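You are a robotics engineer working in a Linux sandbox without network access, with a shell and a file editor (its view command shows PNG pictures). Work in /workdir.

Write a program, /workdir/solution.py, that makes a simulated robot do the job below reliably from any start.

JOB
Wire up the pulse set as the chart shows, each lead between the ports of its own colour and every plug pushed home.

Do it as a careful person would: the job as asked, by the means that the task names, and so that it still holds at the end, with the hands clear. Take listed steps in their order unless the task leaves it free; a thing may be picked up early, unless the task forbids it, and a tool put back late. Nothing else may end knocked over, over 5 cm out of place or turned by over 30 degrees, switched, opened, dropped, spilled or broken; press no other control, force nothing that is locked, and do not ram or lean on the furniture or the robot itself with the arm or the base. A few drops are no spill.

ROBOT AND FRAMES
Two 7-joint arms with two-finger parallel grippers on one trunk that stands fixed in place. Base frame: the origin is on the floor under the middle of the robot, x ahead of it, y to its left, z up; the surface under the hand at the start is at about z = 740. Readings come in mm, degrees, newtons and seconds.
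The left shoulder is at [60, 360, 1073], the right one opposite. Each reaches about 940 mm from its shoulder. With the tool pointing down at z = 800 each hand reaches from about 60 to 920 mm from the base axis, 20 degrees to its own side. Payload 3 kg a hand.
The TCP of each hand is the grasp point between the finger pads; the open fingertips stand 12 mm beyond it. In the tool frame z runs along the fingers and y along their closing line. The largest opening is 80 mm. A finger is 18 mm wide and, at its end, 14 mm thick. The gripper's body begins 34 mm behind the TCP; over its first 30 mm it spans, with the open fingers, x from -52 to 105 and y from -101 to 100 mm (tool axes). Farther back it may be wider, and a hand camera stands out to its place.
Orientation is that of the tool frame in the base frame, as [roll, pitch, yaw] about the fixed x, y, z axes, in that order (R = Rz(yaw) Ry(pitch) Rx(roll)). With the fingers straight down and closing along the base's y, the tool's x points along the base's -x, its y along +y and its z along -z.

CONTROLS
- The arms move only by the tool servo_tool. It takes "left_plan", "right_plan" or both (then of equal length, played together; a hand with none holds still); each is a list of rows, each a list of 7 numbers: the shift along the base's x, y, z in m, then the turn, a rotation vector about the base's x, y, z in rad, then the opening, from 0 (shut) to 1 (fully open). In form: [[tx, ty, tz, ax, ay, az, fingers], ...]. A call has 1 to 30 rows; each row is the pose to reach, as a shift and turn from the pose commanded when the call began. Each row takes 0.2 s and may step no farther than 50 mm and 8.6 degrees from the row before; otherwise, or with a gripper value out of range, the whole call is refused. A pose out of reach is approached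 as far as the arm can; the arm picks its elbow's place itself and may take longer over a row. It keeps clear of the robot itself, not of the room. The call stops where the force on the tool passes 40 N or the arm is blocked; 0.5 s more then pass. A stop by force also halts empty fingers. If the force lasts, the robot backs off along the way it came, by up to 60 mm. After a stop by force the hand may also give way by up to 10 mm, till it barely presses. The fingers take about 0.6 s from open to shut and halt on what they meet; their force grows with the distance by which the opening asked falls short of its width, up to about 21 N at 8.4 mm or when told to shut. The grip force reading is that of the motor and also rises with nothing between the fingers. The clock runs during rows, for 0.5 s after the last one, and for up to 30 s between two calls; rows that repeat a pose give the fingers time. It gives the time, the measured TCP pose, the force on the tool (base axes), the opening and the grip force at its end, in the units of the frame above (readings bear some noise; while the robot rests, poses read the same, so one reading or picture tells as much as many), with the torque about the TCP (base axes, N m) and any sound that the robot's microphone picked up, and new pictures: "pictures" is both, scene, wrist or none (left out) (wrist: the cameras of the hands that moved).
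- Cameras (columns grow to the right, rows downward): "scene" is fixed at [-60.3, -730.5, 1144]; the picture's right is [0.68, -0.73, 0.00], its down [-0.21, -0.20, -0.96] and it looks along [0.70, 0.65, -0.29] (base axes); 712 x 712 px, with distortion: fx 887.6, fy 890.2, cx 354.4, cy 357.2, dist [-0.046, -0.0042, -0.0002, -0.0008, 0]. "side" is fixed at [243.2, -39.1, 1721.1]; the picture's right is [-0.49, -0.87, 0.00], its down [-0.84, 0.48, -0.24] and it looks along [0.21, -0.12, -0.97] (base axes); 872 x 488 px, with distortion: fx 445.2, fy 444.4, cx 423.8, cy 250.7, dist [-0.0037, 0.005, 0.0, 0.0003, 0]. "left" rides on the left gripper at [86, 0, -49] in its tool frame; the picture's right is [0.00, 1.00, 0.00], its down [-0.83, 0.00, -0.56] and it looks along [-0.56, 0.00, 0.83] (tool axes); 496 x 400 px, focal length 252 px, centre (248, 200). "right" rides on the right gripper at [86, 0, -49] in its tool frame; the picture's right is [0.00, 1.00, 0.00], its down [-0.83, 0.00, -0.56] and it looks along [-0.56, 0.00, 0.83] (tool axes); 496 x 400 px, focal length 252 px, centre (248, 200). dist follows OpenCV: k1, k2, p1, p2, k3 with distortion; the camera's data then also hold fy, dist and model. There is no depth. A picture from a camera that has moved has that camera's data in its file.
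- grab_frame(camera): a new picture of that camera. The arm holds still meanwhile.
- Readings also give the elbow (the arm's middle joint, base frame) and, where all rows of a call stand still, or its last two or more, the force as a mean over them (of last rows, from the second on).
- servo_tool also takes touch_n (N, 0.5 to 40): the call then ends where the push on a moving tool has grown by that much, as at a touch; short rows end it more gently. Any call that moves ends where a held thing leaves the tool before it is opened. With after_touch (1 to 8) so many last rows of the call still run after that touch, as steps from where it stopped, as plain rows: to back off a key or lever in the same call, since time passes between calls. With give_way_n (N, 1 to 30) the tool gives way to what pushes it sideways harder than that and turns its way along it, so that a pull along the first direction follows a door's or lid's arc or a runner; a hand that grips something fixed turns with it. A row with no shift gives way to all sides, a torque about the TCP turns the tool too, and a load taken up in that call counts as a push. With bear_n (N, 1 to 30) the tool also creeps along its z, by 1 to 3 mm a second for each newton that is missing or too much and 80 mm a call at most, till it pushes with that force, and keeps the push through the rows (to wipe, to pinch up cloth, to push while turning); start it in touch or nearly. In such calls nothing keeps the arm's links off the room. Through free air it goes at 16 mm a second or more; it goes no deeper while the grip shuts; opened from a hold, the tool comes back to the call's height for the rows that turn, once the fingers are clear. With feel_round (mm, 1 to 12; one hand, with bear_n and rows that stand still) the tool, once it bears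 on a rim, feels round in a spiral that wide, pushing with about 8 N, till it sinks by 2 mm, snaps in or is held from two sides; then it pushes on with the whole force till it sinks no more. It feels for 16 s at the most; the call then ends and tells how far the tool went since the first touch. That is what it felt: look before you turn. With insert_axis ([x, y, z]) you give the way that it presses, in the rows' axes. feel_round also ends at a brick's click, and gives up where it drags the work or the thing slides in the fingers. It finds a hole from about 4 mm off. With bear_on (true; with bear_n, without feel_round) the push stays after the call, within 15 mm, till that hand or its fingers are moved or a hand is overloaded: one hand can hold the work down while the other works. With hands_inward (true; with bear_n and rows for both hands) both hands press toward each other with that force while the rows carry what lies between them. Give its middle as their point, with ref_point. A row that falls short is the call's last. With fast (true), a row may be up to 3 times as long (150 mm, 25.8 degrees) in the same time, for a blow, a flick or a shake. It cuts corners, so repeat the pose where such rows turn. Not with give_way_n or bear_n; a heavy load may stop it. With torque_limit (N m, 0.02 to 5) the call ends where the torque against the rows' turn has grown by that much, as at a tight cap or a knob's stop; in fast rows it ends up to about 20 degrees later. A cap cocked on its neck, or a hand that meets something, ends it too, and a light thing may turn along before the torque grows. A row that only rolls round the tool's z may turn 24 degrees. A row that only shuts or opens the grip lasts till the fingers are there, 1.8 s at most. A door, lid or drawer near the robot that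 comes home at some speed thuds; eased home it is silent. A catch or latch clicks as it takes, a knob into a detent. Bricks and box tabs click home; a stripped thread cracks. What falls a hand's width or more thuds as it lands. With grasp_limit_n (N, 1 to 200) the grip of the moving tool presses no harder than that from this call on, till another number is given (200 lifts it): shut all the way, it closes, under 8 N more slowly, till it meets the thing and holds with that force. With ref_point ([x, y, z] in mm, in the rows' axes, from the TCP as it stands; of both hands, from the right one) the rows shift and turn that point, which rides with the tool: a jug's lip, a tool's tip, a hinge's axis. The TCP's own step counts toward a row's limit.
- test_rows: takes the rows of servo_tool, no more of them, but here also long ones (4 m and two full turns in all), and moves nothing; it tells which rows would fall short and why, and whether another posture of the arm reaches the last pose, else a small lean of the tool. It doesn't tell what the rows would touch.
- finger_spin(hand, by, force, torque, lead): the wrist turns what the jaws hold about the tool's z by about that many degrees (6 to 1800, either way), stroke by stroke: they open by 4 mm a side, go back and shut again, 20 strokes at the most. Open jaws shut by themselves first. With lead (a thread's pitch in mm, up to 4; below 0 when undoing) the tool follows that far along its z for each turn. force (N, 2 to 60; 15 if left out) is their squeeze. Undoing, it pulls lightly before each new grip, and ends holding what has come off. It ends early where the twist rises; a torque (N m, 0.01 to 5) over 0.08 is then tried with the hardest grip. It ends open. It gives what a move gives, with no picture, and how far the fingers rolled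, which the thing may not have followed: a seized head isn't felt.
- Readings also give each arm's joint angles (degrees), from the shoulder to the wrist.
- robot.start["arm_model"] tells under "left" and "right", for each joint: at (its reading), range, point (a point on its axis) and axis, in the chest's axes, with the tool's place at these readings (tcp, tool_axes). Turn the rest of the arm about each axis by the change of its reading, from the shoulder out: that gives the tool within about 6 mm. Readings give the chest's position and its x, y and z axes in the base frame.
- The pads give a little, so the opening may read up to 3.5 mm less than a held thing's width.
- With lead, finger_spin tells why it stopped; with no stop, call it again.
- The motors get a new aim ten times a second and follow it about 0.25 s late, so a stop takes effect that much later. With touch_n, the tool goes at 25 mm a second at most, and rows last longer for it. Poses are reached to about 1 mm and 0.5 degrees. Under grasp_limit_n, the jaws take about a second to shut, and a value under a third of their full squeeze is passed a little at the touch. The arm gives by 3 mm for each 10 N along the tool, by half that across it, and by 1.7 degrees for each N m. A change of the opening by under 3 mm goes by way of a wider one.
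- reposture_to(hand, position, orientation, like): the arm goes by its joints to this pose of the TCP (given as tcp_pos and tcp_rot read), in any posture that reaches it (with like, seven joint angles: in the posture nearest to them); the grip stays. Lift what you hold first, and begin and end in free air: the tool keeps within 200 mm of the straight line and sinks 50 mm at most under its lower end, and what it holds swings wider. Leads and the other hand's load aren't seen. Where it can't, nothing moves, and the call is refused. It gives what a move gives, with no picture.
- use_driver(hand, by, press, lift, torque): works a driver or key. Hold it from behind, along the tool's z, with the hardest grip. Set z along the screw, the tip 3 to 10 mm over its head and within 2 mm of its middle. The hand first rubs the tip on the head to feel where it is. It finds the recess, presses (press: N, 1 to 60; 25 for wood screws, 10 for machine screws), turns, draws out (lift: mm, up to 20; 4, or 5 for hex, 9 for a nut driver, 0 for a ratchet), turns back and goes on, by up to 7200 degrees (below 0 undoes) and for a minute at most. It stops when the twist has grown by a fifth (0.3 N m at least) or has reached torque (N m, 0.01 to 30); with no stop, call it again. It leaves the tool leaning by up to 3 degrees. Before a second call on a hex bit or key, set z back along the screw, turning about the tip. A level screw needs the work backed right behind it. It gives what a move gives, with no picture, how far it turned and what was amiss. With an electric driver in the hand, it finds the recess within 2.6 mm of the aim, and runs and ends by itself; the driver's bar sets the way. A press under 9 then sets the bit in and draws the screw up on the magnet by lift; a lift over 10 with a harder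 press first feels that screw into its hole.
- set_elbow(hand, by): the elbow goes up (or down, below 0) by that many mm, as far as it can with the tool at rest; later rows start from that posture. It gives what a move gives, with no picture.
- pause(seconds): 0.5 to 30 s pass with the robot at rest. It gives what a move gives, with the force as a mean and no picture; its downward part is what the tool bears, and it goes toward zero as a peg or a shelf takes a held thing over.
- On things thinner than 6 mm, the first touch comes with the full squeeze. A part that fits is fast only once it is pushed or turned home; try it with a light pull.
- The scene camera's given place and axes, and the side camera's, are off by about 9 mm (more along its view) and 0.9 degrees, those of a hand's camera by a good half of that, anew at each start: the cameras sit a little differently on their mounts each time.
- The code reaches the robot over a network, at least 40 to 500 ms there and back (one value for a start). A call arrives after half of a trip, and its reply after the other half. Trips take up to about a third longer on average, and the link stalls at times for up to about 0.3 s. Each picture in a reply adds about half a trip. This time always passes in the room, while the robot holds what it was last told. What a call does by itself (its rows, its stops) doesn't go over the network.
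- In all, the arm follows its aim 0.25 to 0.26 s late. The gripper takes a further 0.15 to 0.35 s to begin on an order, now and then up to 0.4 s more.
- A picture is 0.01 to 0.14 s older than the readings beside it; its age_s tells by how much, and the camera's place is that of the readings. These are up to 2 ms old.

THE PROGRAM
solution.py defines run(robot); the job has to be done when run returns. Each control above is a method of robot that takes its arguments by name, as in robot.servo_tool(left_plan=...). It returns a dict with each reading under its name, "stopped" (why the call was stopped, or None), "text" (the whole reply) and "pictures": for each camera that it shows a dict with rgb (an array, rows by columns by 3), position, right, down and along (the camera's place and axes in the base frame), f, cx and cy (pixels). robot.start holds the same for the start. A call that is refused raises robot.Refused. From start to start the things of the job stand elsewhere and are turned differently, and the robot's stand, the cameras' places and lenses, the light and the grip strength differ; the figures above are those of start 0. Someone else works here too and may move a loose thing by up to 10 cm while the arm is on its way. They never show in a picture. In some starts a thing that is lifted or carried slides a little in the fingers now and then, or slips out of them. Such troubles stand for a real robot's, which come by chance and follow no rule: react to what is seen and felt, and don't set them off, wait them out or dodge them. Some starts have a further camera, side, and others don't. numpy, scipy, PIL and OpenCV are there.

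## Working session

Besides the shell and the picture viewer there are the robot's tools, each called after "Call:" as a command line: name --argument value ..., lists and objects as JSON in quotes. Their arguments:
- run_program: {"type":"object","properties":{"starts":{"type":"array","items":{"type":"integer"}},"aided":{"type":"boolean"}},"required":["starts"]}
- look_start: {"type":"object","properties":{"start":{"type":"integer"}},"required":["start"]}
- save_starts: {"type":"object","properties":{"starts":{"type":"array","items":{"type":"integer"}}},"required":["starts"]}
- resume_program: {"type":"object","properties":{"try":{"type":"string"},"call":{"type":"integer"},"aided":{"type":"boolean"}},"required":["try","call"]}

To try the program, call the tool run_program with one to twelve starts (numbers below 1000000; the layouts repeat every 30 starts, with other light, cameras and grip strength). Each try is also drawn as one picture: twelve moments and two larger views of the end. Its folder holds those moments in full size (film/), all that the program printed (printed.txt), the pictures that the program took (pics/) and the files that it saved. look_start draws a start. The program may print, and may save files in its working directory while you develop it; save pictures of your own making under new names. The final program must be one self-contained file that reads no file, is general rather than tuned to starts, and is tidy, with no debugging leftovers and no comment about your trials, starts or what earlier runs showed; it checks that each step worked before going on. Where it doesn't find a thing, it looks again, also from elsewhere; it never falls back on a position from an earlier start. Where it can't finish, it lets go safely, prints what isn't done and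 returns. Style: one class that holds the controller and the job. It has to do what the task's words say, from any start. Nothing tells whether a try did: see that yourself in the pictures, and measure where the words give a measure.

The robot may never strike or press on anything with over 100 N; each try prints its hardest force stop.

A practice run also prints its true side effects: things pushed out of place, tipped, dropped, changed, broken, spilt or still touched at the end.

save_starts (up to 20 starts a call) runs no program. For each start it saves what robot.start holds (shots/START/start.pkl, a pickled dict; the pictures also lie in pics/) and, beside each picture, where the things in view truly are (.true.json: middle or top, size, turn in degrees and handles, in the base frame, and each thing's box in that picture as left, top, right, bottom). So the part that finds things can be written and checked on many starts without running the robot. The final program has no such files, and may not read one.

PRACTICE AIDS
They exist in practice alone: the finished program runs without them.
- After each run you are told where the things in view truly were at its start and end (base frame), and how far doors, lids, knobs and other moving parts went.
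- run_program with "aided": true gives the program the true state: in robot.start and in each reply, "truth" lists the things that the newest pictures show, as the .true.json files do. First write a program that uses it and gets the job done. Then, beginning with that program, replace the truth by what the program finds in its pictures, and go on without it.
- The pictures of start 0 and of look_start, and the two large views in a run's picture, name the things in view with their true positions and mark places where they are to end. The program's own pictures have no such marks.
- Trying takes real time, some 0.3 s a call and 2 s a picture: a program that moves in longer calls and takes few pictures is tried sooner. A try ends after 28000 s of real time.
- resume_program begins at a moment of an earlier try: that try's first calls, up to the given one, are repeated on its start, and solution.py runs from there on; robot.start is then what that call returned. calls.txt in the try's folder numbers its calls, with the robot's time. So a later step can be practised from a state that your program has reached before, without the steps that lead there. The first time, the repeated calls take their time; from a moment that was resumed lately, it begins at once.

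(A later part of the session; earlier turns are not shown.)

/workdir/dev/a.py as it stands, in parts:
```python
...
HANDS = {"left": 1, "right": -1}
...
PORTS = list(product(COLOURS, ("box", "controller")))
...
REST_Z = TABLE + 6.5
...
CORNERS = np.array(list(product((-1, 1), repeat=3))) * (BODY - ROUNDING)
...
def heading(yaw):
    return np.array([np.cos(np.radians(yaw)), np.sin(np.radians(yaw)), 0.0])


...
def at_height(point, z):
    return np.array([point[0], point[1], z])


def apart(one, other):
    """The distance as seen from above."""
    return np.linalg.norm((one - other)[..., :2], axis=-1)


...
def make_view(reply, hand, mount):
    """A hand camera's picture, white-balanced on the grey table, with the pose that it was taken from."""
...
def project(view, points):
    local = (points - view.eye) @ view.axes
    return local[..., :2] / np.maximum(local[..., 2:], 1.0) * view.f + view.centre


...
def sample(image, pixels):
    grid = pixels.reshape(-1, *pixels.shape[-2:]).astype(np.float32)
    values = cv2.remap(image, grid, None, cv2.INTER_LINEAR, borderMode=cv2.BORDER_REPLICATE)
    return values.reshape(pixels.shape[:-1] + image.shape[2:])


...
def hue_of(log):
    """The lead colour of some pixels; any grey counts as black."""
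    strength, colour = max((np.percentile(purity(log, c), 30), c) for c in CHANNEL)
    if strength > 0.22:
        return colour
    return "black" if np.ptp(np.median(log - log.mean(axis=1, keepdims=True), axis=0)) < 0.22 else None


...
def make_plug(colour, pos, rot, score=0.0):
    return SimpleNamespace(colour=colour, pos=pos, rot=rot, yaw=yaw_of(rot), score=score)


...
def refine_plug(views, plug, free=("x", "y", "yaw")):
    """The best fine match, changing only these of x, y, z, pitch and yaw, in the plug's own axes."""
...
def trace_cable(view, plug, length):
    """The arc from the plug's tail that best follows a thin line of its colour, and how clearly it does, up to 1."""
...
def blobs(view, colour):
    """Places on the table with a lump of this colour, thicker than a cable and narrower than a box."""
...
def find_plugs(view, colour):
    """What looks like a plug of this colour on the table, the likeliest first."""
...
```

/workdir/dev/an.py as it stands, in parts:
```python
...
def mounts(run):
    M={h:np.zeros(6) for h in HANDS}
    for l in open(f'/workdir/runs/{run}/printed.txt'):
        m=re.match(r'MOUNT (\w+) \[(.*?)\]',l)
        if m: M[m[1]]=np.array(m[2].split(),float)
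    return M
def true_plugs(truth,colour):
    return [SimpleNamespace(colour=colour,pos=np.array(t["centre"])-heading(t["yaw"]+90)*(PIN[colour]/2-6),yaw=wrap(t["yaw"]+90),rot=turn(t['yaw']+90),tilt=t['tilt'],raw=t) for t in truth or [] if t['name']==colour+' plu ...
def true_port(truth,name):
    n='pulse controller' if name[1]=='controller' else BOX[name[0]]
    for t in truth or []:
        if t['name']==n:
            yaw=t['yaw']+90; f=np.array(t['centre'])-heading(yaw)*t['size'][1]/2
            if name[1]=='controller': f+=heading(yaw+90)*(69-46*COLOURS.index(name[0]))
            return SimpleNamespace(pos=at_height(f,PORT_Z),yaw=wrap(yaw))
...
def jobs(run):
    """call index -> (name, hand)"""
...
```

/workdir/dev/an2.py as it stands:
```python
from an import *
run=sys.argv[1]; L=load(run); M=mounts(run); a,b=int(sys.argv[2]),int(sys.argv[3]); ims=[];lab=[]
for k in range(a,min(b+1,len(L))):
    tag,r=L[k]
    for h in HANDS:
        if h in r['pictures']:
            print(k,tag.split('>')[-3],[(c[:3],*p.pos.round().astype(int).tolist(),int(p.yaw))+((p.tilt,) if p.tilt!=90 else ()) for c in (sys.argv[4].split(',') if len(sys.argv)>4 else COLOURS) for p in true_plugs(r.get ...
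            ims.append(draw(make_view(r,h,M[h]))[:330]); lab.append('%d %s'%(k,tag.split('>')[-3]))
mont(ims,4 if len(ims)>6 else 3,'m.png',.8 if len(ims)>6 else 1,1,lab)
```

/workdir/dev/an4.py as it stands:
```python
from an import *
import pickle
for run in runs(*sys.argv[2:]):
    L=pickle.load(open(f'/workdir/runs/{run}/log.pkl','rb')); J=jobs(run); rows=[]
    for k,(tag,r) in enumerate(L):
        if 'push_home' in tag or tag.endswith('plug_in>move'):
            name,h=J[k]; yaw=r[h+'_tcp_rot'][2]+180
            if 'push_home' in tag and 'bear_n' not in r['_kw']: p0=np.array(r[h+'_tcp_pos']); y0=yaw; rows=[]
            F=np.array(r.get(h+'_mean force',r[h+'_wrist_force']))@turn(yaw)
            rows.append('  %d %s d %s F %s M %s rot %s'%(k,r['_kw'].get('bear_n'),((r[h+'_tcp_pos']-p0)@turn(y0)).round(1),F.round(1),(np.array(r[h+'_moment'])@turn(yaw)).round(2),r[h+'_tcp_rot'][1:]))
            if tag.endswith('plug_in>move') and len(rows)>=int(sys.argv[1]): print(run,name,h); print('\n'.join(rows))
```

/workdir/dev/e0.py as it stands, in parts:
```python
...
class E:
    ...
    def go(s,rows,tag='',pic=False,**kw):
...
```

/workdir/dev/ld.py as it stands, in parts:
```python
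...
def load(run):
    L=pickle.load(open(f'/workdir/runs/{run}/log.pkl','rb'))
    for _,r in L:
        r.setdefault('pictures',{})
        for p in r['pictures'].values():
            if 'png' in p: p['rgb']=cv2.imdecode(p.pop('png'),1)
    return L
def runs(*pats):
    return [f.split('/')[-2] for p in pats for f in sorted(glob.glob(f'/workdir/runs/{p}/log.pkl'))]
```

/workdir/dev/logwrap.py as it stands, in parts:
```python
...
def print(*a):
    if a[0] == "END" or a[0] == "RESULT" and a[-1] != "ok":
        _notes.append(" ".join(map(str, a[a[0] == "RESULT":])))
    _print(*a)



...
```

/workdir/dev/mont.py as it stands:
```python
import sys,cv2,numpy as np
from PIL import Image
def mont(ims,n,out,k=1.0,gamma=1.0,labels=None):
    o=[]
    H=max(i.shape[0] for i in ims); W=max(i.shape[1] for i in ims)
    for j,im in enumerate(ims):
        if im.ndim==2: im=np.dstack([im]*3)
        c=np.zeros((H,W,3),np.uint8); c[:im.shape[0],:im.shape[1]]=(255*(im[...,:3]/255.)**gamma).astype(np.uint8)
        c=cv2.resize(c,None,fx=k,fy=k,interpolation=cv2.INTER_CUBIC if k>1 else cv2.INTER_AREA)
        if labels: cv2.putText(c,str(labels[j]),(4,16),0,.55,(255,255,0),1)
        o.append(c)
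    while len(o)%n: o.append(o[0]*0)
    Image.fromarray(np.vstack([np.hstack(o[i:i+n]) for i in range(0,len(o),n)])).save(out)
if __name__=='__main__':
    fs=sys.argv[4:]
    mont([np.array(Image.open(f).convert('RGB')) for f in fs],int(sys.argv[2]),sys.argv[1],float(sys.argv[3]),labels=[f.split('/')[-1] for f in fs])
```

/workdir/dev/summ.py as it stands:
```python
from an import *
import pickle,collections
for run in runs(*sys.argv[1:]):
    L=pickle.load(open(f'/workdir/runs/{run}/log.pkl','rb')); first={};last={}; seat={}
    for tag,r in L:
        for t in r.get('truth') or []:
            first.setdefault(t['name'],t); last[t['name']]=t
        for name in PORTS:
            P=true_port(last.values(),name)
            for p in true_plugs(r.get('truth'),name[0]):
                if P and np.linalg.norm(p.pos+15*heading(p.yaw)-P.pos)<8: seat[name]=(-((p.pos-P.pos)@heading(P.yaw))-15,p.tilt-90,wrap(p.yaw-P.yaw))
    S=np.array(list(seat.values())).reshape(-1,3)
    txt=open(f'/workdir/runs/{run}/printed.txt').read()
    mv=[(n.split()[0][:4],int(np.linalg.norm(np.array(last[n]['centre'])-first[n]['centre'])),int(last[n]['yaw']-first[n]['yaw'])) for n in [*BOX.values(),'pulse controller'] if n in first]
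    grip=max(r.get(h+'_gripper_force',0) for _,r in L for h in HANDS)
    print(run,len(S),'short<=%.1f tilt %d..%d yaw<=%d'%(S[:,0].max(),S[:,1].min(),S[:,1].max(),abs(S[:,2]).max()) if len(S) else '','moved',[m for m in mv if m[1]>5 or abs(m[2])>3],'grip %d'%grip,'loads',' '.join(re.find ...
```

```bash
cd /workdir/dev; sed -n 343,352p ../runs/024_start4/printed.txt | cut -c1-200; OMP_NUM_THREADS=1 python3 an2.py 024_start4 183 260 blue,black | cut -c1-200
```

```text
CONNECT ('black', 'controller') right [456. 100. 746.] -2 [550.  93. 766.] -3
   #214 sight_plug>look>move 615.7 r [450.0, 145.7, 819.4] [-180.0, -0.1, 178.1] F [0.27, 0.24, -0.2] o 23.9 {'pictures': 'wrist'}
   #215 sight_plug>look>move 620.8 r [411.7, 50.7, 820.7] [179.9, 0.0, 157.6] F [-0.58, -0.4, -0.03] o 23.9 {'pictures': 'wrist'}
   #216 sight_plug>look>move 625.5 r [449.4, 145.1, 820.1] [-179.9, -0.1, -179.7] F [0.08, 0.49, -0.25] o 23.9 {'pictures': 'wrist'}
black lead, controller end: the plug is not where it was seen
RESULT ('black', 'controller') the plug is not where it was seen
   #217 back_out>let_go>move 630.1 r [449.4, 145.0, 820.1] [-179.9, -0.1, -179.7] F [-0.07, 0.03, -0.03] o 23.9 
   #218 look_over>look>move 632.2 r [497.9, 142.0, 890.6] [179.9, -7.9, 180.0] F [0.31, -0.14, 0.58] o 80.0 {'pictures': 'wrist'}
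STOCK {'bla': [(540, 303, 9, 0.44), (535, -46, -11, 0.39), (427, 94, -21, 0.38), (510, 183, 0, 0.36), (628, -378, -30, 0.31)], 'blu': [(429, 68, 53, 0.68), (608, 360, -165, 0.36), (628, 345, -165, 0.3
CONNECT ('blue', 'controller') right [429.  68. 746.] 53 [549.  48. 766.] -2
183 look_over [('blu', 477, 67, 747, 42, 89), ('blu', 536, 302, 766, 0), ('bla', 455, 100, 746, -1), ('bla', 515, 183, 765, 10, 91)]
184 sight_plug [('blu', 477, 67, 747, 42, 89), ('blu', 536, 302, 766, 0), ('bla', 455, 100, 746, -1), ('bla', 515, 183, 765, 10, 91)]
185 sight_plug [('blu', 477, 67, 747, 42, 89), ('blu', 536, 302, 766, 0), ('bla', 455, 100, 746, -1), ('bla', 515, 183, 765, 10, 91)]
186 tow [('blu', 477, 67, 747, 42, 89), ('blu', 536, 302, 766, 0), ('bla', 455, 100, 746, -1), ('bla', 515, 183, 765, 10, 91)]
196 look_over [('blu', 477, 67, 747, 42), ('blu', 536, 302, 766, 0), ('bla', 456, 100, 746, -1), ('bla', 513, 185, 766, 7, 89)]
197 sight_plug [('blu', 477, 67, 747, 42), ('blu', 536, 302, 766, 0), ('bla', 456, 100, 746, -1), ('bla', 513, 185, 766, 7, 89)]
199 pick [('blu', 477, 67, 747, 42), ('blu', 536, 302, 766, 0), ('bla', 456, 100, 746, -1), ('bla', 513, 185, 766, 7, 89)]
203 tow [('blu', 477, 67, 747, 42), ('blu', 536, 302, 766, 0), ('bla', 456, 100, 746, -1), ('bla', 513, 185, 766, 7, 89)]
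213 look_over [('blu', 428, 68, 747, 54, 88), ('blu', 536, 302, 766, 0), ('bla', 456, 100, 746, -1), ('bla', 513, 185, 766, 7, 89)]
214 sight_plug [('blu', 428, 68, 747, 54, 88), ('blu', 536, 302, 766, 0), ('bla', 456, 100, 746, -1), ('bla', 513, 185, 766, 7, 89)]
215 sight_plug [('blu', 428, 68, 747, 54, 88), ('blu', 536, 302, 766, 0), ('bla', 456, 100, 746, -1), ('bla', 513, 185, 766, 7, 89)]
216 sight_plug [('blu', 428, 68, 747, 54, 88), ('blu', 536, 302, 766, 0), ('bla', 456, 100, 746, -1), ('bla', 513, 185, 766, 7, 89)]
218 look_over [('blu', 428, 68, 747, 54, 88), ('blu', 536, 302, 766, 0), ('bla', 456, 100, 746, -1), ('bla', 513, 185, 766, 7, 89)]
219 sight_plug [('blu', 428, 68, 747, 54, 88), ('blu', 536, 302, 766, 0), ('bla', 456, 100, 746, -1), ('bla', 513, 185, 766, 7, 89)]
221 pick [('blu', 428, 68, 747, 54, 88), ('blu', 536, 302, 766, 0), ('bla', 456, 100, 746, -1), ('bla', 513, 185, 766, 7, 89)]
225 pick [('blu', 427, 69, 747, 55, 89), ('blu', 536, 302, 766, 0), ('bla', 456, 100, 746, -1), ('bla', 513, 185, 766, 7, 89)]
227 sight_port [('blu', 511, 89, 811, -1, 86), ('blu', 536, 302, 766, 0), ('bla', 456, 100, 746, -1), ('bla', 513, 185, 766, 7, 89)]
229 line_up [('blu', 492, 48, 766, -1, 89), ('blu', 536, 302, 766, 0), ('bla', 456, 100, 746, -1), ('bla', 513, 185, 766, 7, 89)]
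230 line_up [('blu', 501, 48, 766, -1, 89), ('blu', 536, 302, 766, 0), ('bla', 456, 100, 746, -1), ('bla', 513, 185, 766, 7, 89)]
248 search [('blu', 535, 45, 766, -1), ('blu', 536, 302, 766, 0), ('bla', 456, 100, 746, -1), ('bla', 513, 185, 766, 7, 89)]
249 sight_plug [('blu', 535, 45, 766, -1), ('blu', 536, 302, 766, 0), ('bla', 456, 100, 746, -1), ('bla', 513, 185, 766, 7, 89)]
250 sight_plug [('blu', 535, 45, 766, -1), ('blu', 536, 302, 766, 0), ('bla', 456, 100, 746, -1), ('bla', 513, 185, 766, 7, 89)]
252 pick [('blu', 535, 45, 766, -1), ('blu', 536, 302, 766, 0), ('bla', 456, 100, 746, -1), ('bla', 513, 185, 766, 7, 89)]
256 pick [('blu', 535, 45, 766, -1), ('blu', 536, 302, 766, 0), ('bla', 456, 100, 747, -1), ('bla', 513, 185, 766, 7, 89)]
258 sight_port [('blu', 535, 45, 766, -1), ('blu', 536, 302, 766, 0), ('bla', 515, 131, 810, -3, 87), ('bla', 513, 185, 766, 7)]
260 line_up [('blu', 535, 45, 766, -1), ('blu', 536, 302, 766, 0), ('bla', 502, 91, 767, 0), ('bla', 513, 185, 766, 7)]
```

View /workdir/dev/m.png

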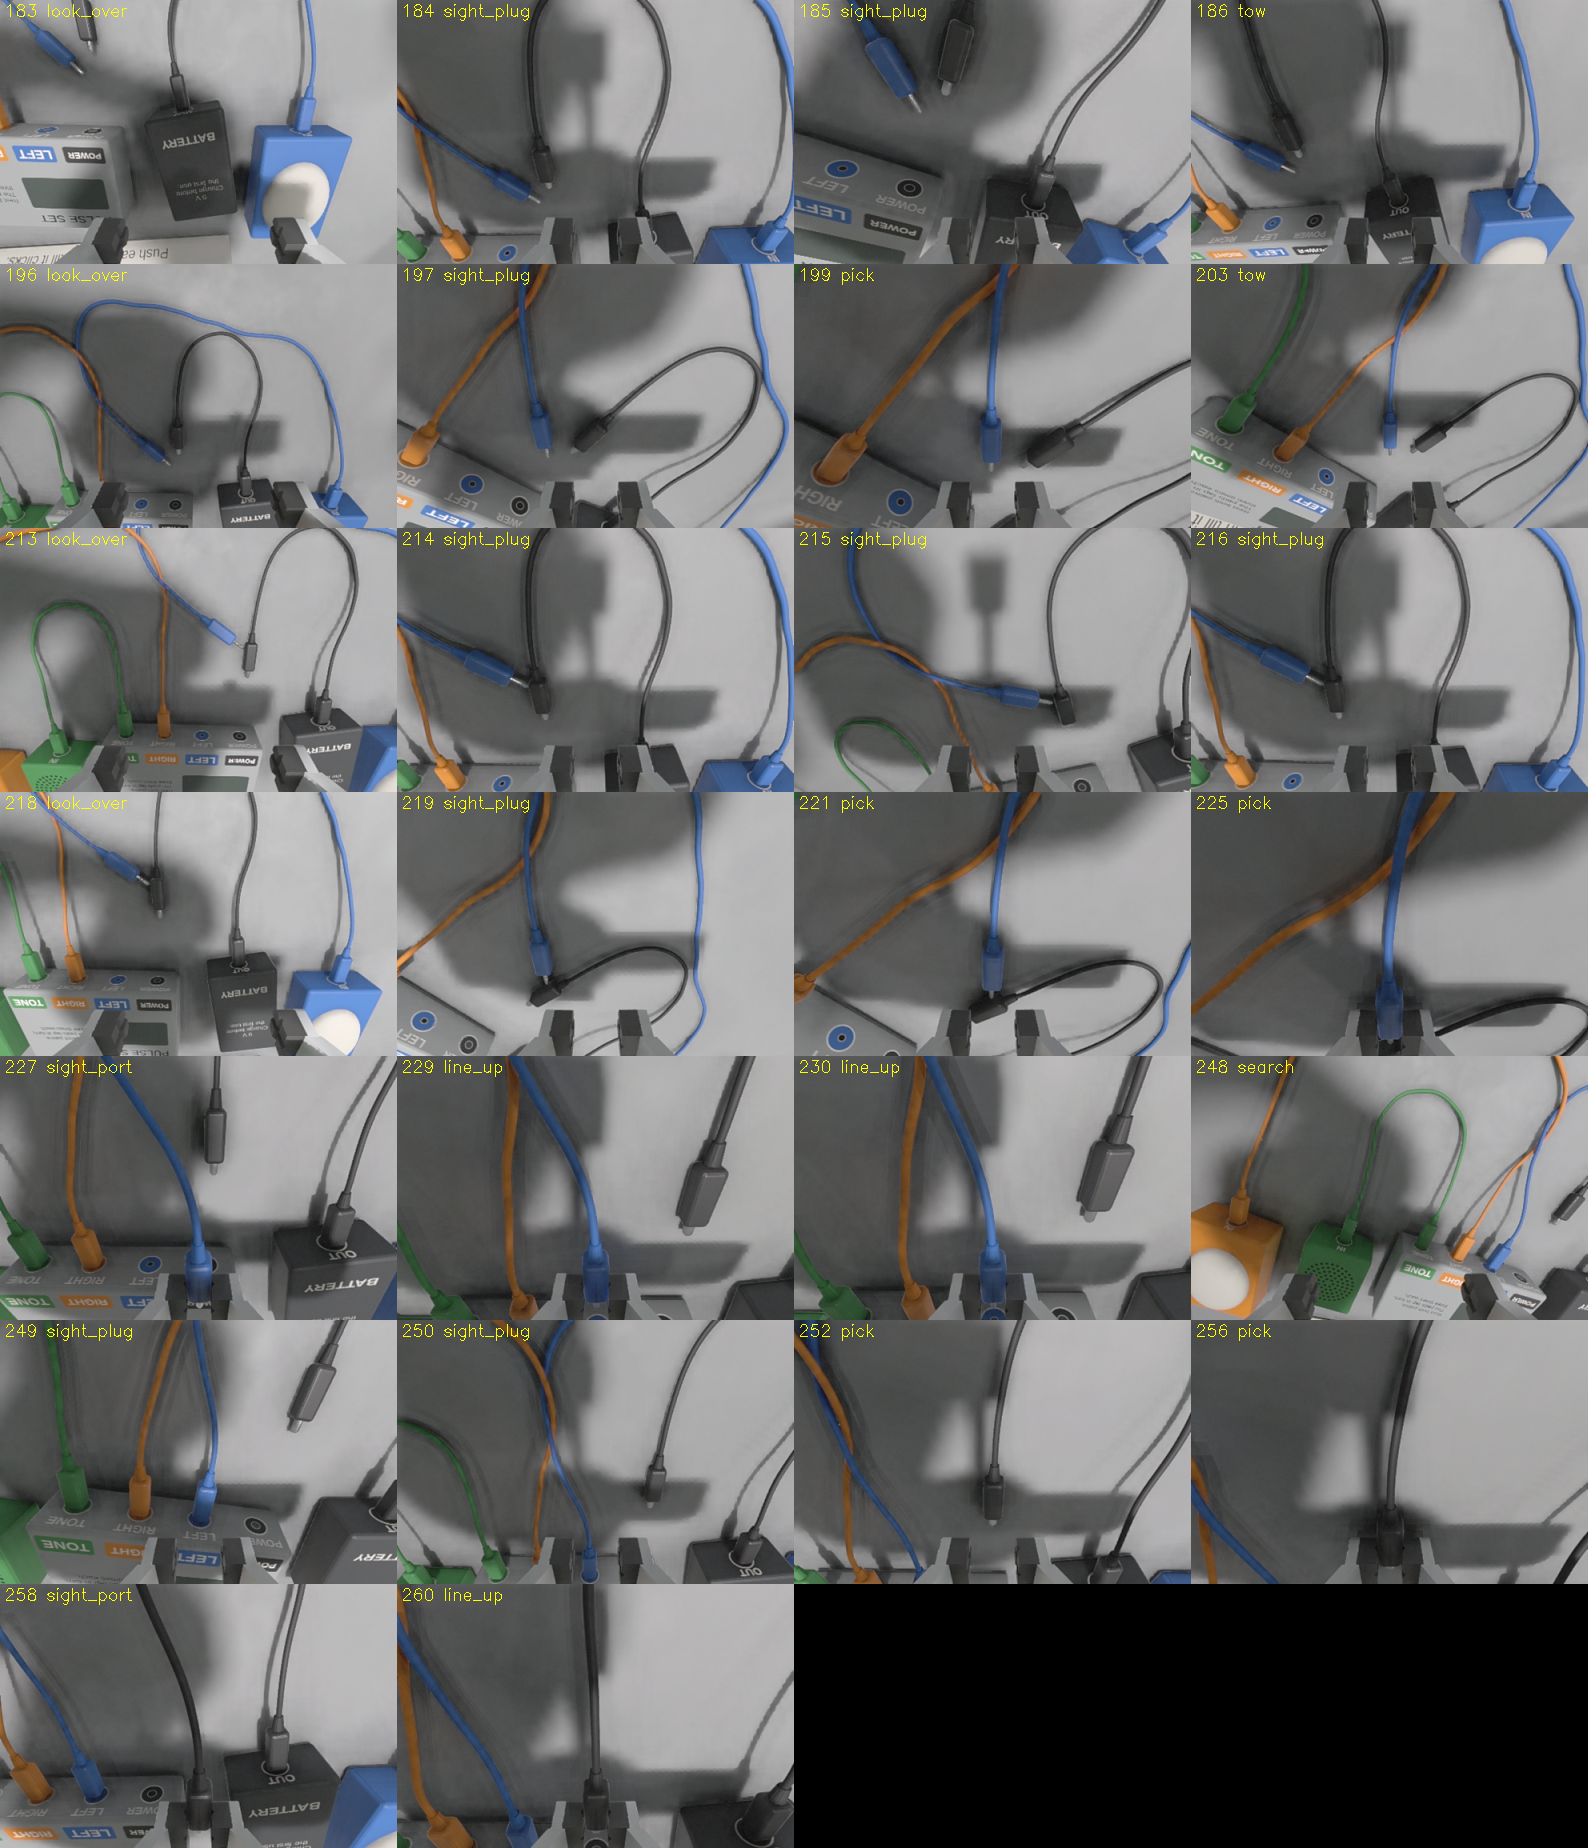

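```bash
cd /workdir/dev; cat ld.py; cat > t_b2.py <<'E'
from an import *
run='024_start4'; L=load(run); M=mounts(run)
for k in (184,185,196,214,215,216,218,248):
    tag,r=L[k]; h=[h for h in HANDS if h in r['pictures']][0]
    v=make_view(r,h,M[h]); T=[p for p in true_plugs(r['truth'],'black') if p.pos[2]<750][0]
    B=blobs(v,'black'); d=[round(float(apart(b,T.pos))) for b in B]
    tp=refine_plug([v],make_plug('black',at_height(T.pos,REST_Z),T.rot))
    print(k,'blobs',d,'hue',[hue_of(sample(v.log, project(v, b + 2 * np.sign(CORNERS)))) for b,x in zip(B,d) if x<30],'true score %.2f cable %.2f'%(tp.score,trace_cable(v,tp,30).score),[(p.pos[:2].round(),round(p.yaw),round(p.score,2)) for p in find_plugs(v,'black')])
E
OMP_NUM_THREADS=1 python3 t_b2.py
```

```text
import pickle,cv2,glob
def load(run):
    L=pickle.load(open(f'/workdir/runs/{run}/log.pkl','rb'))
    for _,r in L:
        r.setdefault('pictures',{})
        for p in r['pictures'].values():
            if 'png' in p: p['rgb']=cv2.imdecode(p.pop('png'),1)
    return L
def runs(*pats):
    return [f.split('/')[-2] for p in pats for f in sorted(glob.glob(f'/workdir/runs/{p}/log.pkl'))]
184 blobs [129, 108, 17, 211, 33, 148, 88, 85, 40, 73, 85, 110, 64, 108, 51, 186, 134, 87, 72, 123] hue ['black'] true score 0.57 cable 0.98 [(array([538., 300.]), 7, 0.37), (array([508., 190.]), 21, 0.32)]
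185 blobs [164, 141, 116, 98, 90, 118, 106, 20, 208, 5, 30, 141, 159, 173, 138, 42, 54, 134, 219, 103] hue ['black', 'black'] true score 0.29 cable 0.69 [(array([503., 180.]), -8, 0.33), (array([541., 304.]), 19, 0.31)]
196 blobs [98, 157, 132, 5, 173, 206, 209, 106, 122, 32, 116, 115, 60, 42, 167, 70, 87, 90, 57, 118] hue ['black'] true score 0.48 cable 0.93 [(array([454.,  98.]), -5, 0.46), (array([506., 183.]), -1, 0.42), (array([451., 192.]), 166, 0.3)]
214 blobs [18, 126, 206, 146, 50, 103, 69, 107, 87, 58, 88, 58, 108, 139, 97, 91, 66, 101, 47, 87] hue ['black'] true score 0.54 cable 0.99 [(array([472., 190.]), 174, 0.33), (array([433.,  92.]), -23, 0.33)]
215 blobs [100, 114, 8, 92, 107, 118, 70, 127, 92, 163, 97, 53, 124, 176, 178, 35, 220, 103, 211, 135] hue ['black'] true score 0.69 cable 1.00 [(array([455., 100.]), 0, 0.7)]
216 blobs [18, 149, 111, 125, 46, 63, 102, 205, 86, 108, 60, 55, 87, 138, 87, 86, 98, 48, 66, 127] hue ['black'] true score 0.58 cable 0.98 [(array([467., 191.]), 172, 0.34), (array([430.,  92.]), -23, 0.3)]
218 blobs [127, 22, 162, 184, 218, 107, 97, 121, 90, 107, 178, 213, 263, 58, 86, 152, 250, 164, 165, 144] hue ['black'] true score 0.29 cable 0.99 [(array([540., 303.]), 9, 0.44), (array([535., -46.]), -11, 0.39), (array([427.,  94.]), -21, 0.38), (array([510., 183.]), 0, 0.36), (array([558.,  84.]), 66, 0.32)]
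248 blobs [6, 382, 233, 134, 109, 343, 241, 362, 181, 277, 373, 105, 131, 169, 397, 144, 163, 317, 346, 93] hue ['black'] true score 0.68 cable 0.26 [(array([541.,  -3.]), 9, 0.5), (array([541.,  43.]), 11, 0.35)]
```

```bash
cd /workdir/dev; OMP_NUM_THREADS=1 python3 an4.py 7 '022*' '024*' '025*' | cut -c1-150;  python3 summ.py '022*' '024*'
```

```text
024_start13 ('green', 'box') right
  136 None d [0. 0. 0.] F [-1.6  1.1 -0. ] M [-0.01 -0.    0.04] rot [2.9, 165.2]
  137 4.0 d [4.6 0.2 0.5] F [-1.3 -0.2  4.3] M [-0.02 -0.09 -0.01] rot [1.5, 165.2]
  138 6.0 d [6.8 0.1 1.1] F [-6.1 -1.4  5.9] M [-0.03 -0.13  0.01] rot [-0.1, 165.1]
  139 7.5 d [8.5 0.3 1.2] F [-10.8  -1.9   8.2] M [-0.03 -0.06 -0.01] rot [-0.6, 165.1]
  140 8.5 d [11.3  0.6  1.1] F [-10.6  -0.1   8. ] M [ 0.01 -0.13  0.01] rot [-0.5, 165.2]
  141 9.5 d [15.4  0.3  0.7] F [-11.1  -0.5   9.9] M [-0.01 -0.14  0.01] rot [-0.4, 165.2]
  142 None d [12.8 -0.8 -0.1] F [2.9 1.1 0.8] M [ 0.03 -0.05  0.07] rot [2.7, 165.1]
024_start4 ('orange', 'box') right
  112 None d [0. 0. 0.] F [-1.6 -1.2  0.9] M [-0.03 -0.04 -0.06] rot [3.4, 174.0]
  113 4.0 d [ 3.1 -0.2  1. ] F [-1.5 -1.4  4.2] M [-0.01 -0.14 -0.04] rot [0.6, 174.1]
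  114 6.0 d [5.6 0.1 1.4] F [-7.3 -1.5  5.7] M [-0.01 -0.06 -0.03] rot [-0.8, 174.0]
  115 7.5 d [7.7 0.3 1.6] F [-10.8  -1.1   7.6] M [ 0.02 -0.11 -0.02] rot [-1.4, 174.0]
  116 8.5 d [11.8  0.1  1.5] F [-10.1  -1.1   9.1] M [-0.03 -0.11 -0.01] rot [-1.2, 174.0]
  117 9.5 d [14.3  0.2  1.2] F [-13.   -0.7  10.2] M [-0.05 -0.11 -0.02] rot [-1.2, 174.1]
  118 None d [10.3 -0.8  0.2] F [ 1.5 -0.5 -2.9] M [0.02 0.05 0.06] rot [2.5, 174.2]
024_start4 ('green', 'controller') right
  161 None d [0. 0. 0.] F [-2.3 -1.6  3.5] M [-0.05 -0.1  -0.03] rot [3.0, 177.9]
  162 4.0 d [2.9 0.  0.4] F [-3.1  1.   3.8] M [ 0.   -0.09  0.03] rot [2.1, 177.6]
  163 6.0 d [ 5.3 -0.   0.2] F [-7.5 -0.8  5.9] M [-0.04 -0.06  0.02] rot [2.1, 177.5]
  164 7.5 d [ 7.2 -0.1  0.8] F [-10.9  -2.    7.4] M [-0.04 -0.07 -0.03] rot [1.0, 177.6]
  165 8.5 d [11.5 -0.4  0.4] F [-10.3  -2.1   7.5] M [-0.05 -0.16 -0.03] rot [1.1, 177.6]
  166 9.5 d [14.2 -0.7  0.5] F [-12.6  -3.1   8.9] M [-0.03 -0.09 -0.03] rot [1.0, 177.7]
  167 10.5 d [18.  -1.2  0.2] F [-13.7  -2.1   9.1] M [ 0.01 -0.18  0.02] rot [1.1, 177.8]
  168 None d [12.2 -1.3 -0.5] F [ 3.7  2.1 -1. ] M [ 0.04 -0.07  0.01] rot [2.8, 177.7]
024_start4 ('blue', 'controller') right
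  237 None d [0. 0. 0.] F [-1.2  1.2 -0.6] M [0.06 0.01 0.01] rot [3.2, 178.4]
  238 4.0 d [4.2 0.3 0.9] F [-2.1 -0.   3.6] M [ 0.   -0.05  0.02] rot [1.0, 178.0]
  239 6.0 d [5.7 0.3 1. ] F [-6.9 -1.1  5.9] M [-0.02 -0.04  0.02] rot [0.3, 177.9]
  240 7.5 d [8.6 0.6 1.1] F [-9.  -1.1  7.4] M [-0.02 -0.08 -0.06] rot [-0.2, 178.3]
  241 8.5 d [11.2  0.8  1. ] F [-10.4   0.    8. ] M [-0.02 -0.1  -0.01] rot [-0.2, 178.5]
  242 9.5 d [15.1  1.3  1.1] F [-10.8  -0.6   8.9] M [-0.02 -0.11 -0.06] rot [-0.9, 178.1]
  243 10.5 d [17.4  1.2  1.2] F [-11.9   0.4  10.4] M [-0.04 -0.15 -0.04] rot [-0.8, 178.1]
  244 11.5 d [22.3  0.9  1. ] F [-12.   -2.4  11.7] M [-0.03 -0.31 -0.24] rot [-0.6, 177.7]
  245 None d [13.  -2.  -0.1] F [5.5 0.2 0.7] M [ 0.01 -0.07  0.01] rot [2.8, 178.5]
025_start10 ('green', 'controller') right
  162 None d [0. 0. 0.] F [-2.1 -1.1  0. ] M [-0.    0.01 -0.03] rot [3.0, 179.6]
  163 4.0 d [4. 0. 1.] F [-2.5 -1.4  4.3] M [-0.02 -0.04 -0.04] rot [0.6, 179.5]
  164 6.0 d [ 5.5 -0.2  1.5] F [-8.2 -1.9  6.6] M [-0.03 -0.08  0.  ] rot [-0.7, 179.8]
  165 7.5 d [ 9.7 -0.4  1.6] F [-8.7 -1.7  7.4] M [ 0.02 -0.09 -0.03] rot [-1.0, 179.8]
  166 8.5 d [12.4 -0.8  1.2] F [-9.9 -1.4  8.3] M [-0.02 -0.14  0.  ] rot [-1.0, 179.8]
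  167 9.5 d [16.2 -1.   1.3] F [-9.8 -2.1  9.9] M [-0.04 -0.2   0.02] rot [-1.6, 179.5]
  168 10.5 d [18.9 -1.2  0.9] F [-11.4  -3.   11. ] M [-0.02 -0.16  0.02] rot [-2.0, 179.6]
  169 11.5 d [21.7 -1.4  0.9] F [-13.7  -2.9  12.1] M [ 0.04 -0.45  0.34] rot [-2.7, -179.6]
  170 None d [ 9.5 -0.3 -0.8] F [ 1.4  1.3 -4.2] M [0.02 0.07 0.03] rot [2.2, 178.8]
025_start12 ('green', 'controller') right
  61 None d [0. 0. 0.] F [-0.2  0.4 -2.2] M [-0.01  0.08 -0.02] rot [2.8, 177.7]
  62 4.0 d [5.  0.  0.8] F [-1.6 -1.2  3.4] M [-0.02 -0.04 -0.03] rot [0.1, 177.6]
  63 6.0 d [6.4 0.1 1.4] F [-8.1 -0.9  6. ] M [-0.04 -0.07 -0.03] rot [-1.4, 177.8]
  64 7.5 d [ 8.7 -0.2  1.5] F [-12.3  -3.6   8.1] M [-0.04 -0.08 -0.04] rot [-2.2, 177.8]
  65 8.5 d [11.7 -0.4  1.4] F [-12.4  -1.9   8.6] M [-0.03 -0.16 -0.03] rot [-2.0, 178.0]
  66 9.5 d [15.3 -0.3  1.6] F [-15.2  -2.8  10.4] M [-0.03 -0.12 -0.01] rot [-2.8, 177.7]
  67 10.5 d [21.  -1.1  1. ] F [-8.4 -2.  10.3] M [ 0.04 -0.24  0.12] rot [-2.6, 177.9]
  68 None d [11.9 -0.9 -0.6] F [3.  2.2 0.6] M [-0.02 -0.03  0.06] rot [2.5, 177.8]
025_start12 ('green', 'box') right
  88 None d [0. 0. 0.] F [-0.4  0.7  0.2] M [-0.    0.03  0.02] rot [3.0, 171.7]
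  89 4.0 d [4.8 0.1 0.9] F [-1.  -0.8  3.4] M [-0.01 -0.06  0.  ] rot [0.9, 171.4]
  90 6.0 d [6.1 0.1 1.3] F [-5.9 -1.   5.5] M [ 0.02 -0.06 -0.01] rot [-0.1, 171.3]
  91 7.5 d [8.6 0.4 1.4] F [-9.4 -1.   7.3] M [ 0.01 -0.07 -0.02] rot [-0.4, 171.2]
  92 8.5 d [12.2  0.5  1.2] F [-9.2 -1.6  8.7] M [-0.03 -0.15 -0.04] rot [-0.3, 171.2]
  93 9.5 d [15.5  1.   1.1] F [-11.7  -2.   10. ] M [-0.03 -0.22 -0.05] rot [-0.8, 171.1]
  94 None d [11.7 -1.1 -0.1] F [ 1.5  0.7 -0.3] M [-0.03  0.02  0.09] rot [2.6, 171.9]
022_start1 8 short<=0.4 tilt -2..1 yaw<=0 moved [] grip 28 loads 6.0 8.5 8.5 7.5 7.5 7.5 7.5 6.0
022_start2 8 short<=2.1 tilt -2..0 yaw<=1 moved [] grip 21 loads 6.0 7.5 8.5 6.0 8.5 7.5 7.5 7.5
022_start3 8 short<=0.5 tilt -1..0 yaw<=1 moved [] grip 44 loads 8.5 8.5 7.5 6.0 6.0 7.5 7.5 7.5
022_start4 7 short<=1.5 tilt -2..0 yaw<=0 moved [] grip 33 loads 6.0 7.5 8.5 7.5 8.5 8.5 7.5
022_start5 8 short<=1.9 tilt -1..0 yaw<=1 moved [] grip 29 loads 6.0 6.0 8.5 7.5 8.5 7.5 7.5 7.5
022_start6 8 short<=2.0 tilt -1..0 yaw<=1 moved [] grip 37 loads 6.0 7.5 6.0 7.5 7.5 7.5 7.5 7.5
024_start13 8 short<=1.2 tilt 0..1 yaw<=1 moved [] grip 23 loads 7.5 8.5 8.5 6.0 9.5 8.5 7.5 8.5
024_start4 8 short<=2.4 tilt 0..0 yaw<=2 moved [('puls', 6, 2)] grip 33 loads 6.0 8.5 8.5 9.5 7.5 10.5 11.5 7.5
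```

```bash
cd /workdir/dev; cat > an6.py <<'E'
from an import *
import pickle,collections
A=collections.defaultdict(list)
for run in runs(*sys.argv[1:]):
    L=pickle.load(open(f'/workdir/runs/{run}/log.pkl','rb')); last={}; seat={}
    for tag,r in L:
        for t in r.get('truth') or []: last[t['name']]=t
        for name in PORTS:
            P=true_port(last.values(),name)
            for p in true_plugs(r.get('truth'),name[0]):
                if P and np.linalg.norm(p.pos+15*heading(p.yaw)-P.pos)<8: seat[name]=(-((p.pos-P.pos)@heading(P.yaw))-15,p.raw)
    for n,v in seat.items(): A[n].append(round(v[0],1))
print(v[1], last['pulse controller'])
for n in PORTS: print(n,A[n],round(np.mean(A[n]),2),round(np.std(A[n]),2))
E
python3 an6.py '022*' '024*' '025*'; tail -c 2500 ../runs/025_start14/calls.txt; ls ../runs/025_start14
```

```text
{'name': 'blue plug', 'centre': [617.0, -102.0, 766.0], 'size': [13.0, 13.0, 56.0], 'yaw': -88.0, 'tilt': 91, 'foot_top_z': [759.0, 773.0]} {'name': 'pulse controller', 'centre': [688.0, -122.0, 765.0], 'size': [186.0, 110.0, 50.0], 'yaw': -87.0, 'tilt': 0, 'foot_top_z': [740.0, 790.0]}
('black', 'box') [0.1, 0.0, 0.2, 1.3, 0.0, 0.7, 0.2, -0.2, 1.6, 0.1, 0.1, 0.3, 0.3, 0.2, 0.1, 1.0] 0.38 0.49
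('black', 'controller') [0.0, -0.1, 0.3, 0.7, 1.6, 0.0, 1.2, 0.2, 1.2, 0.2, 0.2, -0.6, 0.5, -0.1, 0.6, 1.4] 0.46 0.6
('blue', 'box') [-0.1, 0.5, -0.2, 1.0, -0.1, 0.2, 0.2, 0.0, 1.1, 0.3, 0.8, 0.2, 0.8, 0.3, 0.2, 0.2] 0.34 0.38
('blue', 'controller') [-0.6, -0.3, 0.3, 1.9, 0.0, 0.2, 2.4, 0.4, -0.1, 0.4, -0.2, -0.1, 0.3, 0.5, 0.9] 0.4 0.78
('orange', 'box') [0.4, 2.1, -0.1, 1.5, 0.5, 2.0, 0.4, 0.3, -0.2, 0.6, 0.2, 2.2, 0.0, 0.0, 1.4, 0.0] 0.71 0.81
('orange', 'controller') [-0.2, 0.6, 0.2, 0.9, 1.0, 1.0, 0.2, -0.4, 0.6, -0.2, 0.6, 1.3, 0.3, 0.8, 0.5, 1.3] 0.53 0.5
('green', 'box') [0.0, 0.3, 0.5, 0.2, 0.4, 1.0, 0.4, 0.1, 0.0, 0.0, 0.4, 0.0, 0.4, 1.0, 0.4, 0.1] 0.32 0.31
('green', 'controller') [0.3, 0.4, 0.2, 1.5, 0.2, 0.0, 0.2, 0.8, 1.8, 0.6, 1.8, 0.7, -0.3, 0.1, -0.6, 1.7] 0.59 0.73
.1 s servo_tool
122 364.5 s servo_tool
123 368.4 s servo_tool
124 372.6 s servo_tool
125 375.1 s servo_tool
126 378.3 s servo_tool
127 380.2 s servo_tool
128 381.7 s servo_tool
129 382.9 s servo_tool
130 385.0 s servo_tool
131 386.6 s servo_tool
132 390.1 s servo_tool
133 392.9 s servo_tool
134 394.7 s servo_tool
135 396.6 s servo_tool
136 398.0 s servo_tool
137 399.3 s servo_tool
138 400.3 s servo_tool
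139 403.0 s servo_tool
140 405.9 s servo_tool
141 408.7 s servo_tool
142 410.2 s servo_tool
143 411.7 s servo_tool
144 413.3 s servo_tool
145 416.6 s servo_tool
146 419.1 s servo_tool
147 423.3 s servo_tool
148 424.8 s servo_tool
149 428.2 s servo_tool
150 434.2 s servo_tool
151 438.7 s servo_tool
152 440.7 s servo_tool
153 443.2 s servo_tool
154 446.2 s servo_tool
155 448.2 s servo_tool
156 449.7 s servo_tool
157 451.0 s servo_tool
158 453.0 s servo_tool
159 454.8 s servo_tool
160 458.0 s servo_tool
161 461.1 s servo_tool
162 462.9 s servo_tool
163 464.7 s servo_tool
164 466.1 s servo_tool
165 467.4 s servo_tool
166 468.5 s servo_tool
167 469.5 s servo_tool
168 472.0 s servo_tool
169 474.9 s servo_tool
170 477.7 s servo_tool
171 480.6 s servo_tool
172 483.5 s servo_tool
173 485.5 s servo_tool
174 486.8 s servo_tool
175 488.5 s servo_tool
176 490.3 s servo_tool
177 491.9 s servo_tool
178 494.4 s servo_tool
179 497.5 s servo_tool
180 499.4 s servo_tool
181 500.8 s servo_tool
182 502.1 s servo_tool
183 504.1 s servo_tool
184 505.7 s servo_tool
185 508.8 s servo_tool
186 511.7 s servo_tool
187 513.5 s servo_tool
188 515.3 s servo_tool
189 516.6 s servo_tool
190 517.8 s servo_tool
191 518.9 s servo_tool
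192 521.6 s servo_tool
193 524.4 s servo_tool
194 527.3 s servo_tool
195 530.1 s servo_tool
196 531.6 s servo_tool
197 533.1 s servo_tool
198 534.5 s servo_tool
199 536.6 s servo_tool
200 542.6 s servo_tool
201 546.6 s servo_tool
202 548.3 s servo_tool
203 550.6 s servo_tool
204 553.6 s servo_tool
205 555.5 s servo_tool
206 557.0 s servo_tool
207 558.2 s servo_tool
208 560.2 s servo_tool
209 561.9 s servo_tool
210 565.2 s servo_tool
211 568.1 s servo_tool
212 569.9 s servo_tool
213 571.7 s servo_tool
214 572.9 s servo_tool
215 574.4 s servo_tool
216 575.5 s servo_tool
217 578.1 s servo_tool
218 581.0 s servo_tool
219 583.9 s servo_tool
220 586.7 s servo_tool
221 588.2 s servo_tool
222 589.6 s servo_tool
223 591.1 s servo_tool
224 593.4 s servo_tool
225 597.2 s servo_tool
226 602.7 s servo_tool
227 606.4 s servo_tool
228 611.1 s servo_tool
229 611.3 s grab_frame
calls.txt
film
film.png
log.pkl
pics
printed.txt
solution.py
```

```bash
cd /workdir/dev; cat > an7.py <<'E'
from an import *
import pickle,collections
R=[]
for run in runs(*sys.argv[1:]):
    L=pickle.load(open(f'/workdir/runs/{run}/log.pkl','rb')); J=jobs(run)
    def short(k,name):
        P=true_port(L[k][1].get('truth'),name)
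        for p in true_plugs(L[k][1].get('truth'),name[0]):
            if P and np.linalg.norm(p.pos+15*heading(p.yaw)-P.pos)<14: return -((p.pos-P.pos)@heading(P.yaw))-15
        return np.nan
    for k,(tag,r) in enumerate(L):
        if 'snap' in r['text'] and J.get(k):
            n,h=J[k]; F=lambda k: (np.array(L[k][1].get(h+'_mean force',L[k][1][h+'_wrist_force']))@heading(L[k][1][h+'_tcp_rot'][2]+180))
            R.append((run,n,k,[short(j,n) for j in (k-1,k,k+1,k+2,k+3,k+4,len(L)-1)],[F(k),F(k+1),F(k+2)]))
R.sort(key=lambda r:-np.nan_to_num(r[3][-1]))
for r in R[:25]: print(r[0],r[1],r[2],np.round(r[3],1),np.round(r[4],1))
S=np.array([r[3] for r in R]); print(len(R),np.nanmean(S,0).round(2),(S>1.1).mean(0).round(2))
E
python3 an7.py '022*' '024*' '025*'
```

```text
022_start1 ('black', 'box') 44 [3.1 0.1 0.1 0.1 0.1 0.1 nan] [-8.  -7.3 -0.1]
022_start1 ('blue', 'box') 71 [ 1.9 -0.1 -0.1 -0.1 -0.1 -0.1  nan] [-11.2   3.7  -0.2]
022_start1 ('orange', 'box') 98 [2.4 0.4 0.4 0.4 0.4 nan nan] [-10.9  -1.6  -0.4]
022_start1 ('green', 'box') 123 [ 4.  1.  0.  0.  0.  0. nan] [-7.1 -5.9 -0. ]
022_start1 ('green', 'controller') 147 [4.2 0.3 0.3 0.3 0.3 0.3 nan] [-7.2 -2.4 -0.1]
022_start1 ('blue', 'controller') 170 [4.5 0.5 0.5 0.5 0.5 0.5 nan] [-8.1 -4.9 -0. ]
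022_start1 ('orange', 'controller') 219 [ 3.8 -0.2 -0.2 -0.2 -0.2 -0.2  nan] [-7.6 -9.7 -0.2]
022_start1 ('black', 'controller') 245 [4.1 0.  0.  0.  0.  0.  nan] [-6.9 -4.8 -0.1]
022_start2 ('black', 'box') 41 [ 5.  0.  0.  0.  0.  0. nan] [-7.4 -5.5 -0. ]
022_start2 ('blue', 'box') 65 [4.6 0.5 0.5 0.5 0.5 0.5 nan] [-7.2 -5.9 -0.2]
022_start2 ('green', 'box') 92 [1.4 0.3 0.3 0.3 0.3 0.3 nan] [-9.4  4.5 -0.2]
022_start2 ('black', 'controller') 117 [4.2 1.2 1.2 0.2 0.2 0.2 nan] [-8.4 -6.6 -0.6]
022_start2 ('green', 'controller') 141 [ 1.4 -0.6 -0.6 -0.6 -0.6  nan  nan] [-9.1  1.9  0.6]
022_start2 ('orange', 'controller') 192 [4.5 0.5 0.5 0.5 0.5 nan nan] [-6.9 -4.5 -0.1]
022_start2 ('blue', 'controller') 218 [ 3.7 -0.3 -0.3 -0.3 -0.3  nan  nan] [-6.7 -3.5 -0. ]
022_start2 ('orange', 'box') 243 [4.1 2.1 2.1 2.1 2.1 2.1 nan] [-6.9 -6.   0. ]
022_start3 ('blue', 'box') 64 [ 2.9 -0.2 -0.2 -0.2 -0.2 -0.2  nan] [-9.8 -3.2 -0.2]
022_start3 ('green', 'controller') 92 [ 1.2 -0.8 -0.8 -0.8 -0.8  nan  nan] [-13.6  -4.1  -0.4]
022_start3 ('green', 'box') 118 [3.5 0.5 0.5 0.5 0.5 0.5 nan] [-6.9 -5.1  0.2]
022_start3 ('blue', 'controller') 167 [4.3 1.3 1.3 1.3 0.3 nan nan] [-6.8 -6.5 -0.2]
022_start3 ('black', 'box') 194 [4.3 0.2 0.2 0.2 0.2 0.2 nan] [-9.  -2.1 -1. ]
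022_start3 ('orange', 'controller') 219 [3.3 0.2 0.2 0.2 0.2 nan nan] [-9.2 -9.5 -0.3]
022_start3 ('black', 'controller') 247 [2.3 1.5 0.3 0.3 0.3 0.3 nan] [-9.4  3.   1.2]
022_start3 ('orange', 'box') 329 [ 3.  -0.1 -0.1 -0.1 -0.1 -0.1  nan] [-8.2 -6.4 -0.4]
022_start4 ('black', 'box') 42 [5.2 1.3 1.3 1.3 1.3 1.3 nan] [-6.3 -2.8 -0.8]
127 [3.67 0.54 0.48 0.45 0.45 0.44  nan] [1.   0.17 0.14 0.13 0.13 0.06 0.  ]/workdir/dev/an7.py:17: RuntimeWarning: Mean of empty slice
  S=np.array([r[3] for r in R]); print(len(R),np.nanmean(S,0).round(2),(S>1.1).mean(0).round(2))
```

```bash
cd /workdir/dev; cat e0.py; grep -n -A6 '#242 ' ../runs/022_start2/printed.txt | cut -c1-200; head -3 ../runs/022_start2/calls.txt
```

```text
import numpy as np
from scipy.spatial.transform import Rotation as Rot
class E:
    def __init__(s,robot,box,colour,tip=(29,9.5)):
        s.r=robot; s.now=robot.start; s.box=box; s.colour=colour
        s.h='left' if s.now['left_opening']<20 else 'right'
        y=np.radians(s.now[s.h+'_tcp_rot'][2]+180)
        s.A=Rot.from_euler('z',y).as_matrix(); s.p0=s.pos(); s.grip=0; s.tip=tip; s.out=[]
    def pos(s): return np.array(s.now[s.h+'_tcp_pos'])
    def F(s): return np.array(s.now.get(s.h+'_mean force',s.now[s.h+'_wrist_force']))@s.A
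    def go(s,rows,tag='',pic=False,**kw):
        R=[]
        for r in rows:
            r=list(r)+[0]*(6-len(r))
            R.append([*map(float,s.A@r[:3]/1000),*map(float,s.A@np.radians(r[3:6])),float(r[6]/80 if len(r)>6 else s.grip/80)])
        if len(r)>6: s.grip=r[6]
        if 'ref_point' in kw: kw['ref_point']=[float(v) for v in s.A@kw['ref_point']]
        s.now=s.r.servo_tool(**{s.h+'_plan':R},pictures='wrist' if pic else 'none',**kw)
        ex=[l[:200] for l in s.now['text'].split('\n') if not l.startswith(('time_s','left_','right_','chest','truth','left joints','right joints'))]
        st=''
        if pic:
            T=s.now['truth']; b=[t for t in T if t['name']==s.box]
            p=min([t for t in T if t['name']==s.colour+' plug'],key=lambda t:np.linalg.norm(np.array(t['centre'])-s.pos()))
            if b:
                b=b[0]; u=Rot.from_euler('z',b['yaw']+90,degrees=True).as_matrix()[:,0]
                st='short %.1f box %s %s tilt %s plug tilt %s'%(-((np.array(p['centre'])-b['centre'])@u+b['size'][1]/2+(16 if s.colour=='black' else 14)),b['centre'],b['yaw']+90,b['tilt'],p['tilt'])
        print(tag,((s.pos()-s.p0)@s.A).round(1),'F',s.F().round(1),'M',(np.array(s.now[s.h+'_moment'])@s.A).round(2),'o',s.now[s.h+'_opening'],st,ex or '')
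        return 'snap' in s.now['text']
np.set_printoptions(suppress=True)
413:   #242 plug_in>push_home>move 547.9 r [680.0, -345.7, 777.0] [180.0, 0.3, -177.8] F [-8.26, -0.67, 5.99] o 12.3 {'bear_n': 6.0}
414-PUSH 6.0 [ 8.52  0.6  -0.51] sunk -0.9 
415-   #243 plug_in>push_home>move 550.7 r [683.9, -345.5, 777.0] [-179.9, 0.3, -177.8] F [-6.91, -1.02, 6.93] o 12.3 {'bear_n': 7.5}
416-        ! ['heard: snap']
417-PUSH 7.5 [12.43  0.62 -0.51] sunk -0.9 SNAP
418-   #244 connect>plug_in>move 552.0 r [683.9, -345.5, 777.0] [-179.9, 0.2, -177.8] F [-5.9, -1.8, 5.0] o 12.3 
419-   #245 plug_in>let_go>move 554.3 r [683.8, -345.6, 777.0] [180.0, 0.3, -177.8] F [0.04, -0.1, 0.04] o 24.3 
1 3.8 s servo_tool
2 6.6 s servo_tool
3 10.2 s servo_tool
```

```bash
cd /workdir; cat dev/e0.py > solution.py; cat >> solution.py <<'E'
def run(robot):
    e=E(robot,'orange palm pad','orange')
    e.go([[0,0,0]]*2,'rest',pic=True)
    for load in (8.5,10.5,12.5):
        e.go([[.5*k,0,0] for k in range(1,8)]+[[3.5,0,0]]*3,'push',pic=True,bear_n=load)
    e.go([[-1.0*k,0,0] for k in range(1,16)]+[[-15,0,0]]*3,'pull',pic=True,bear_n=4)
    e.go([[-1.0*k,0,0] for k in range(1,6)]+[[-5,0,0]]*3,'pull',pic=True,bear_n=8)
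E
```

```text
(no output)
```

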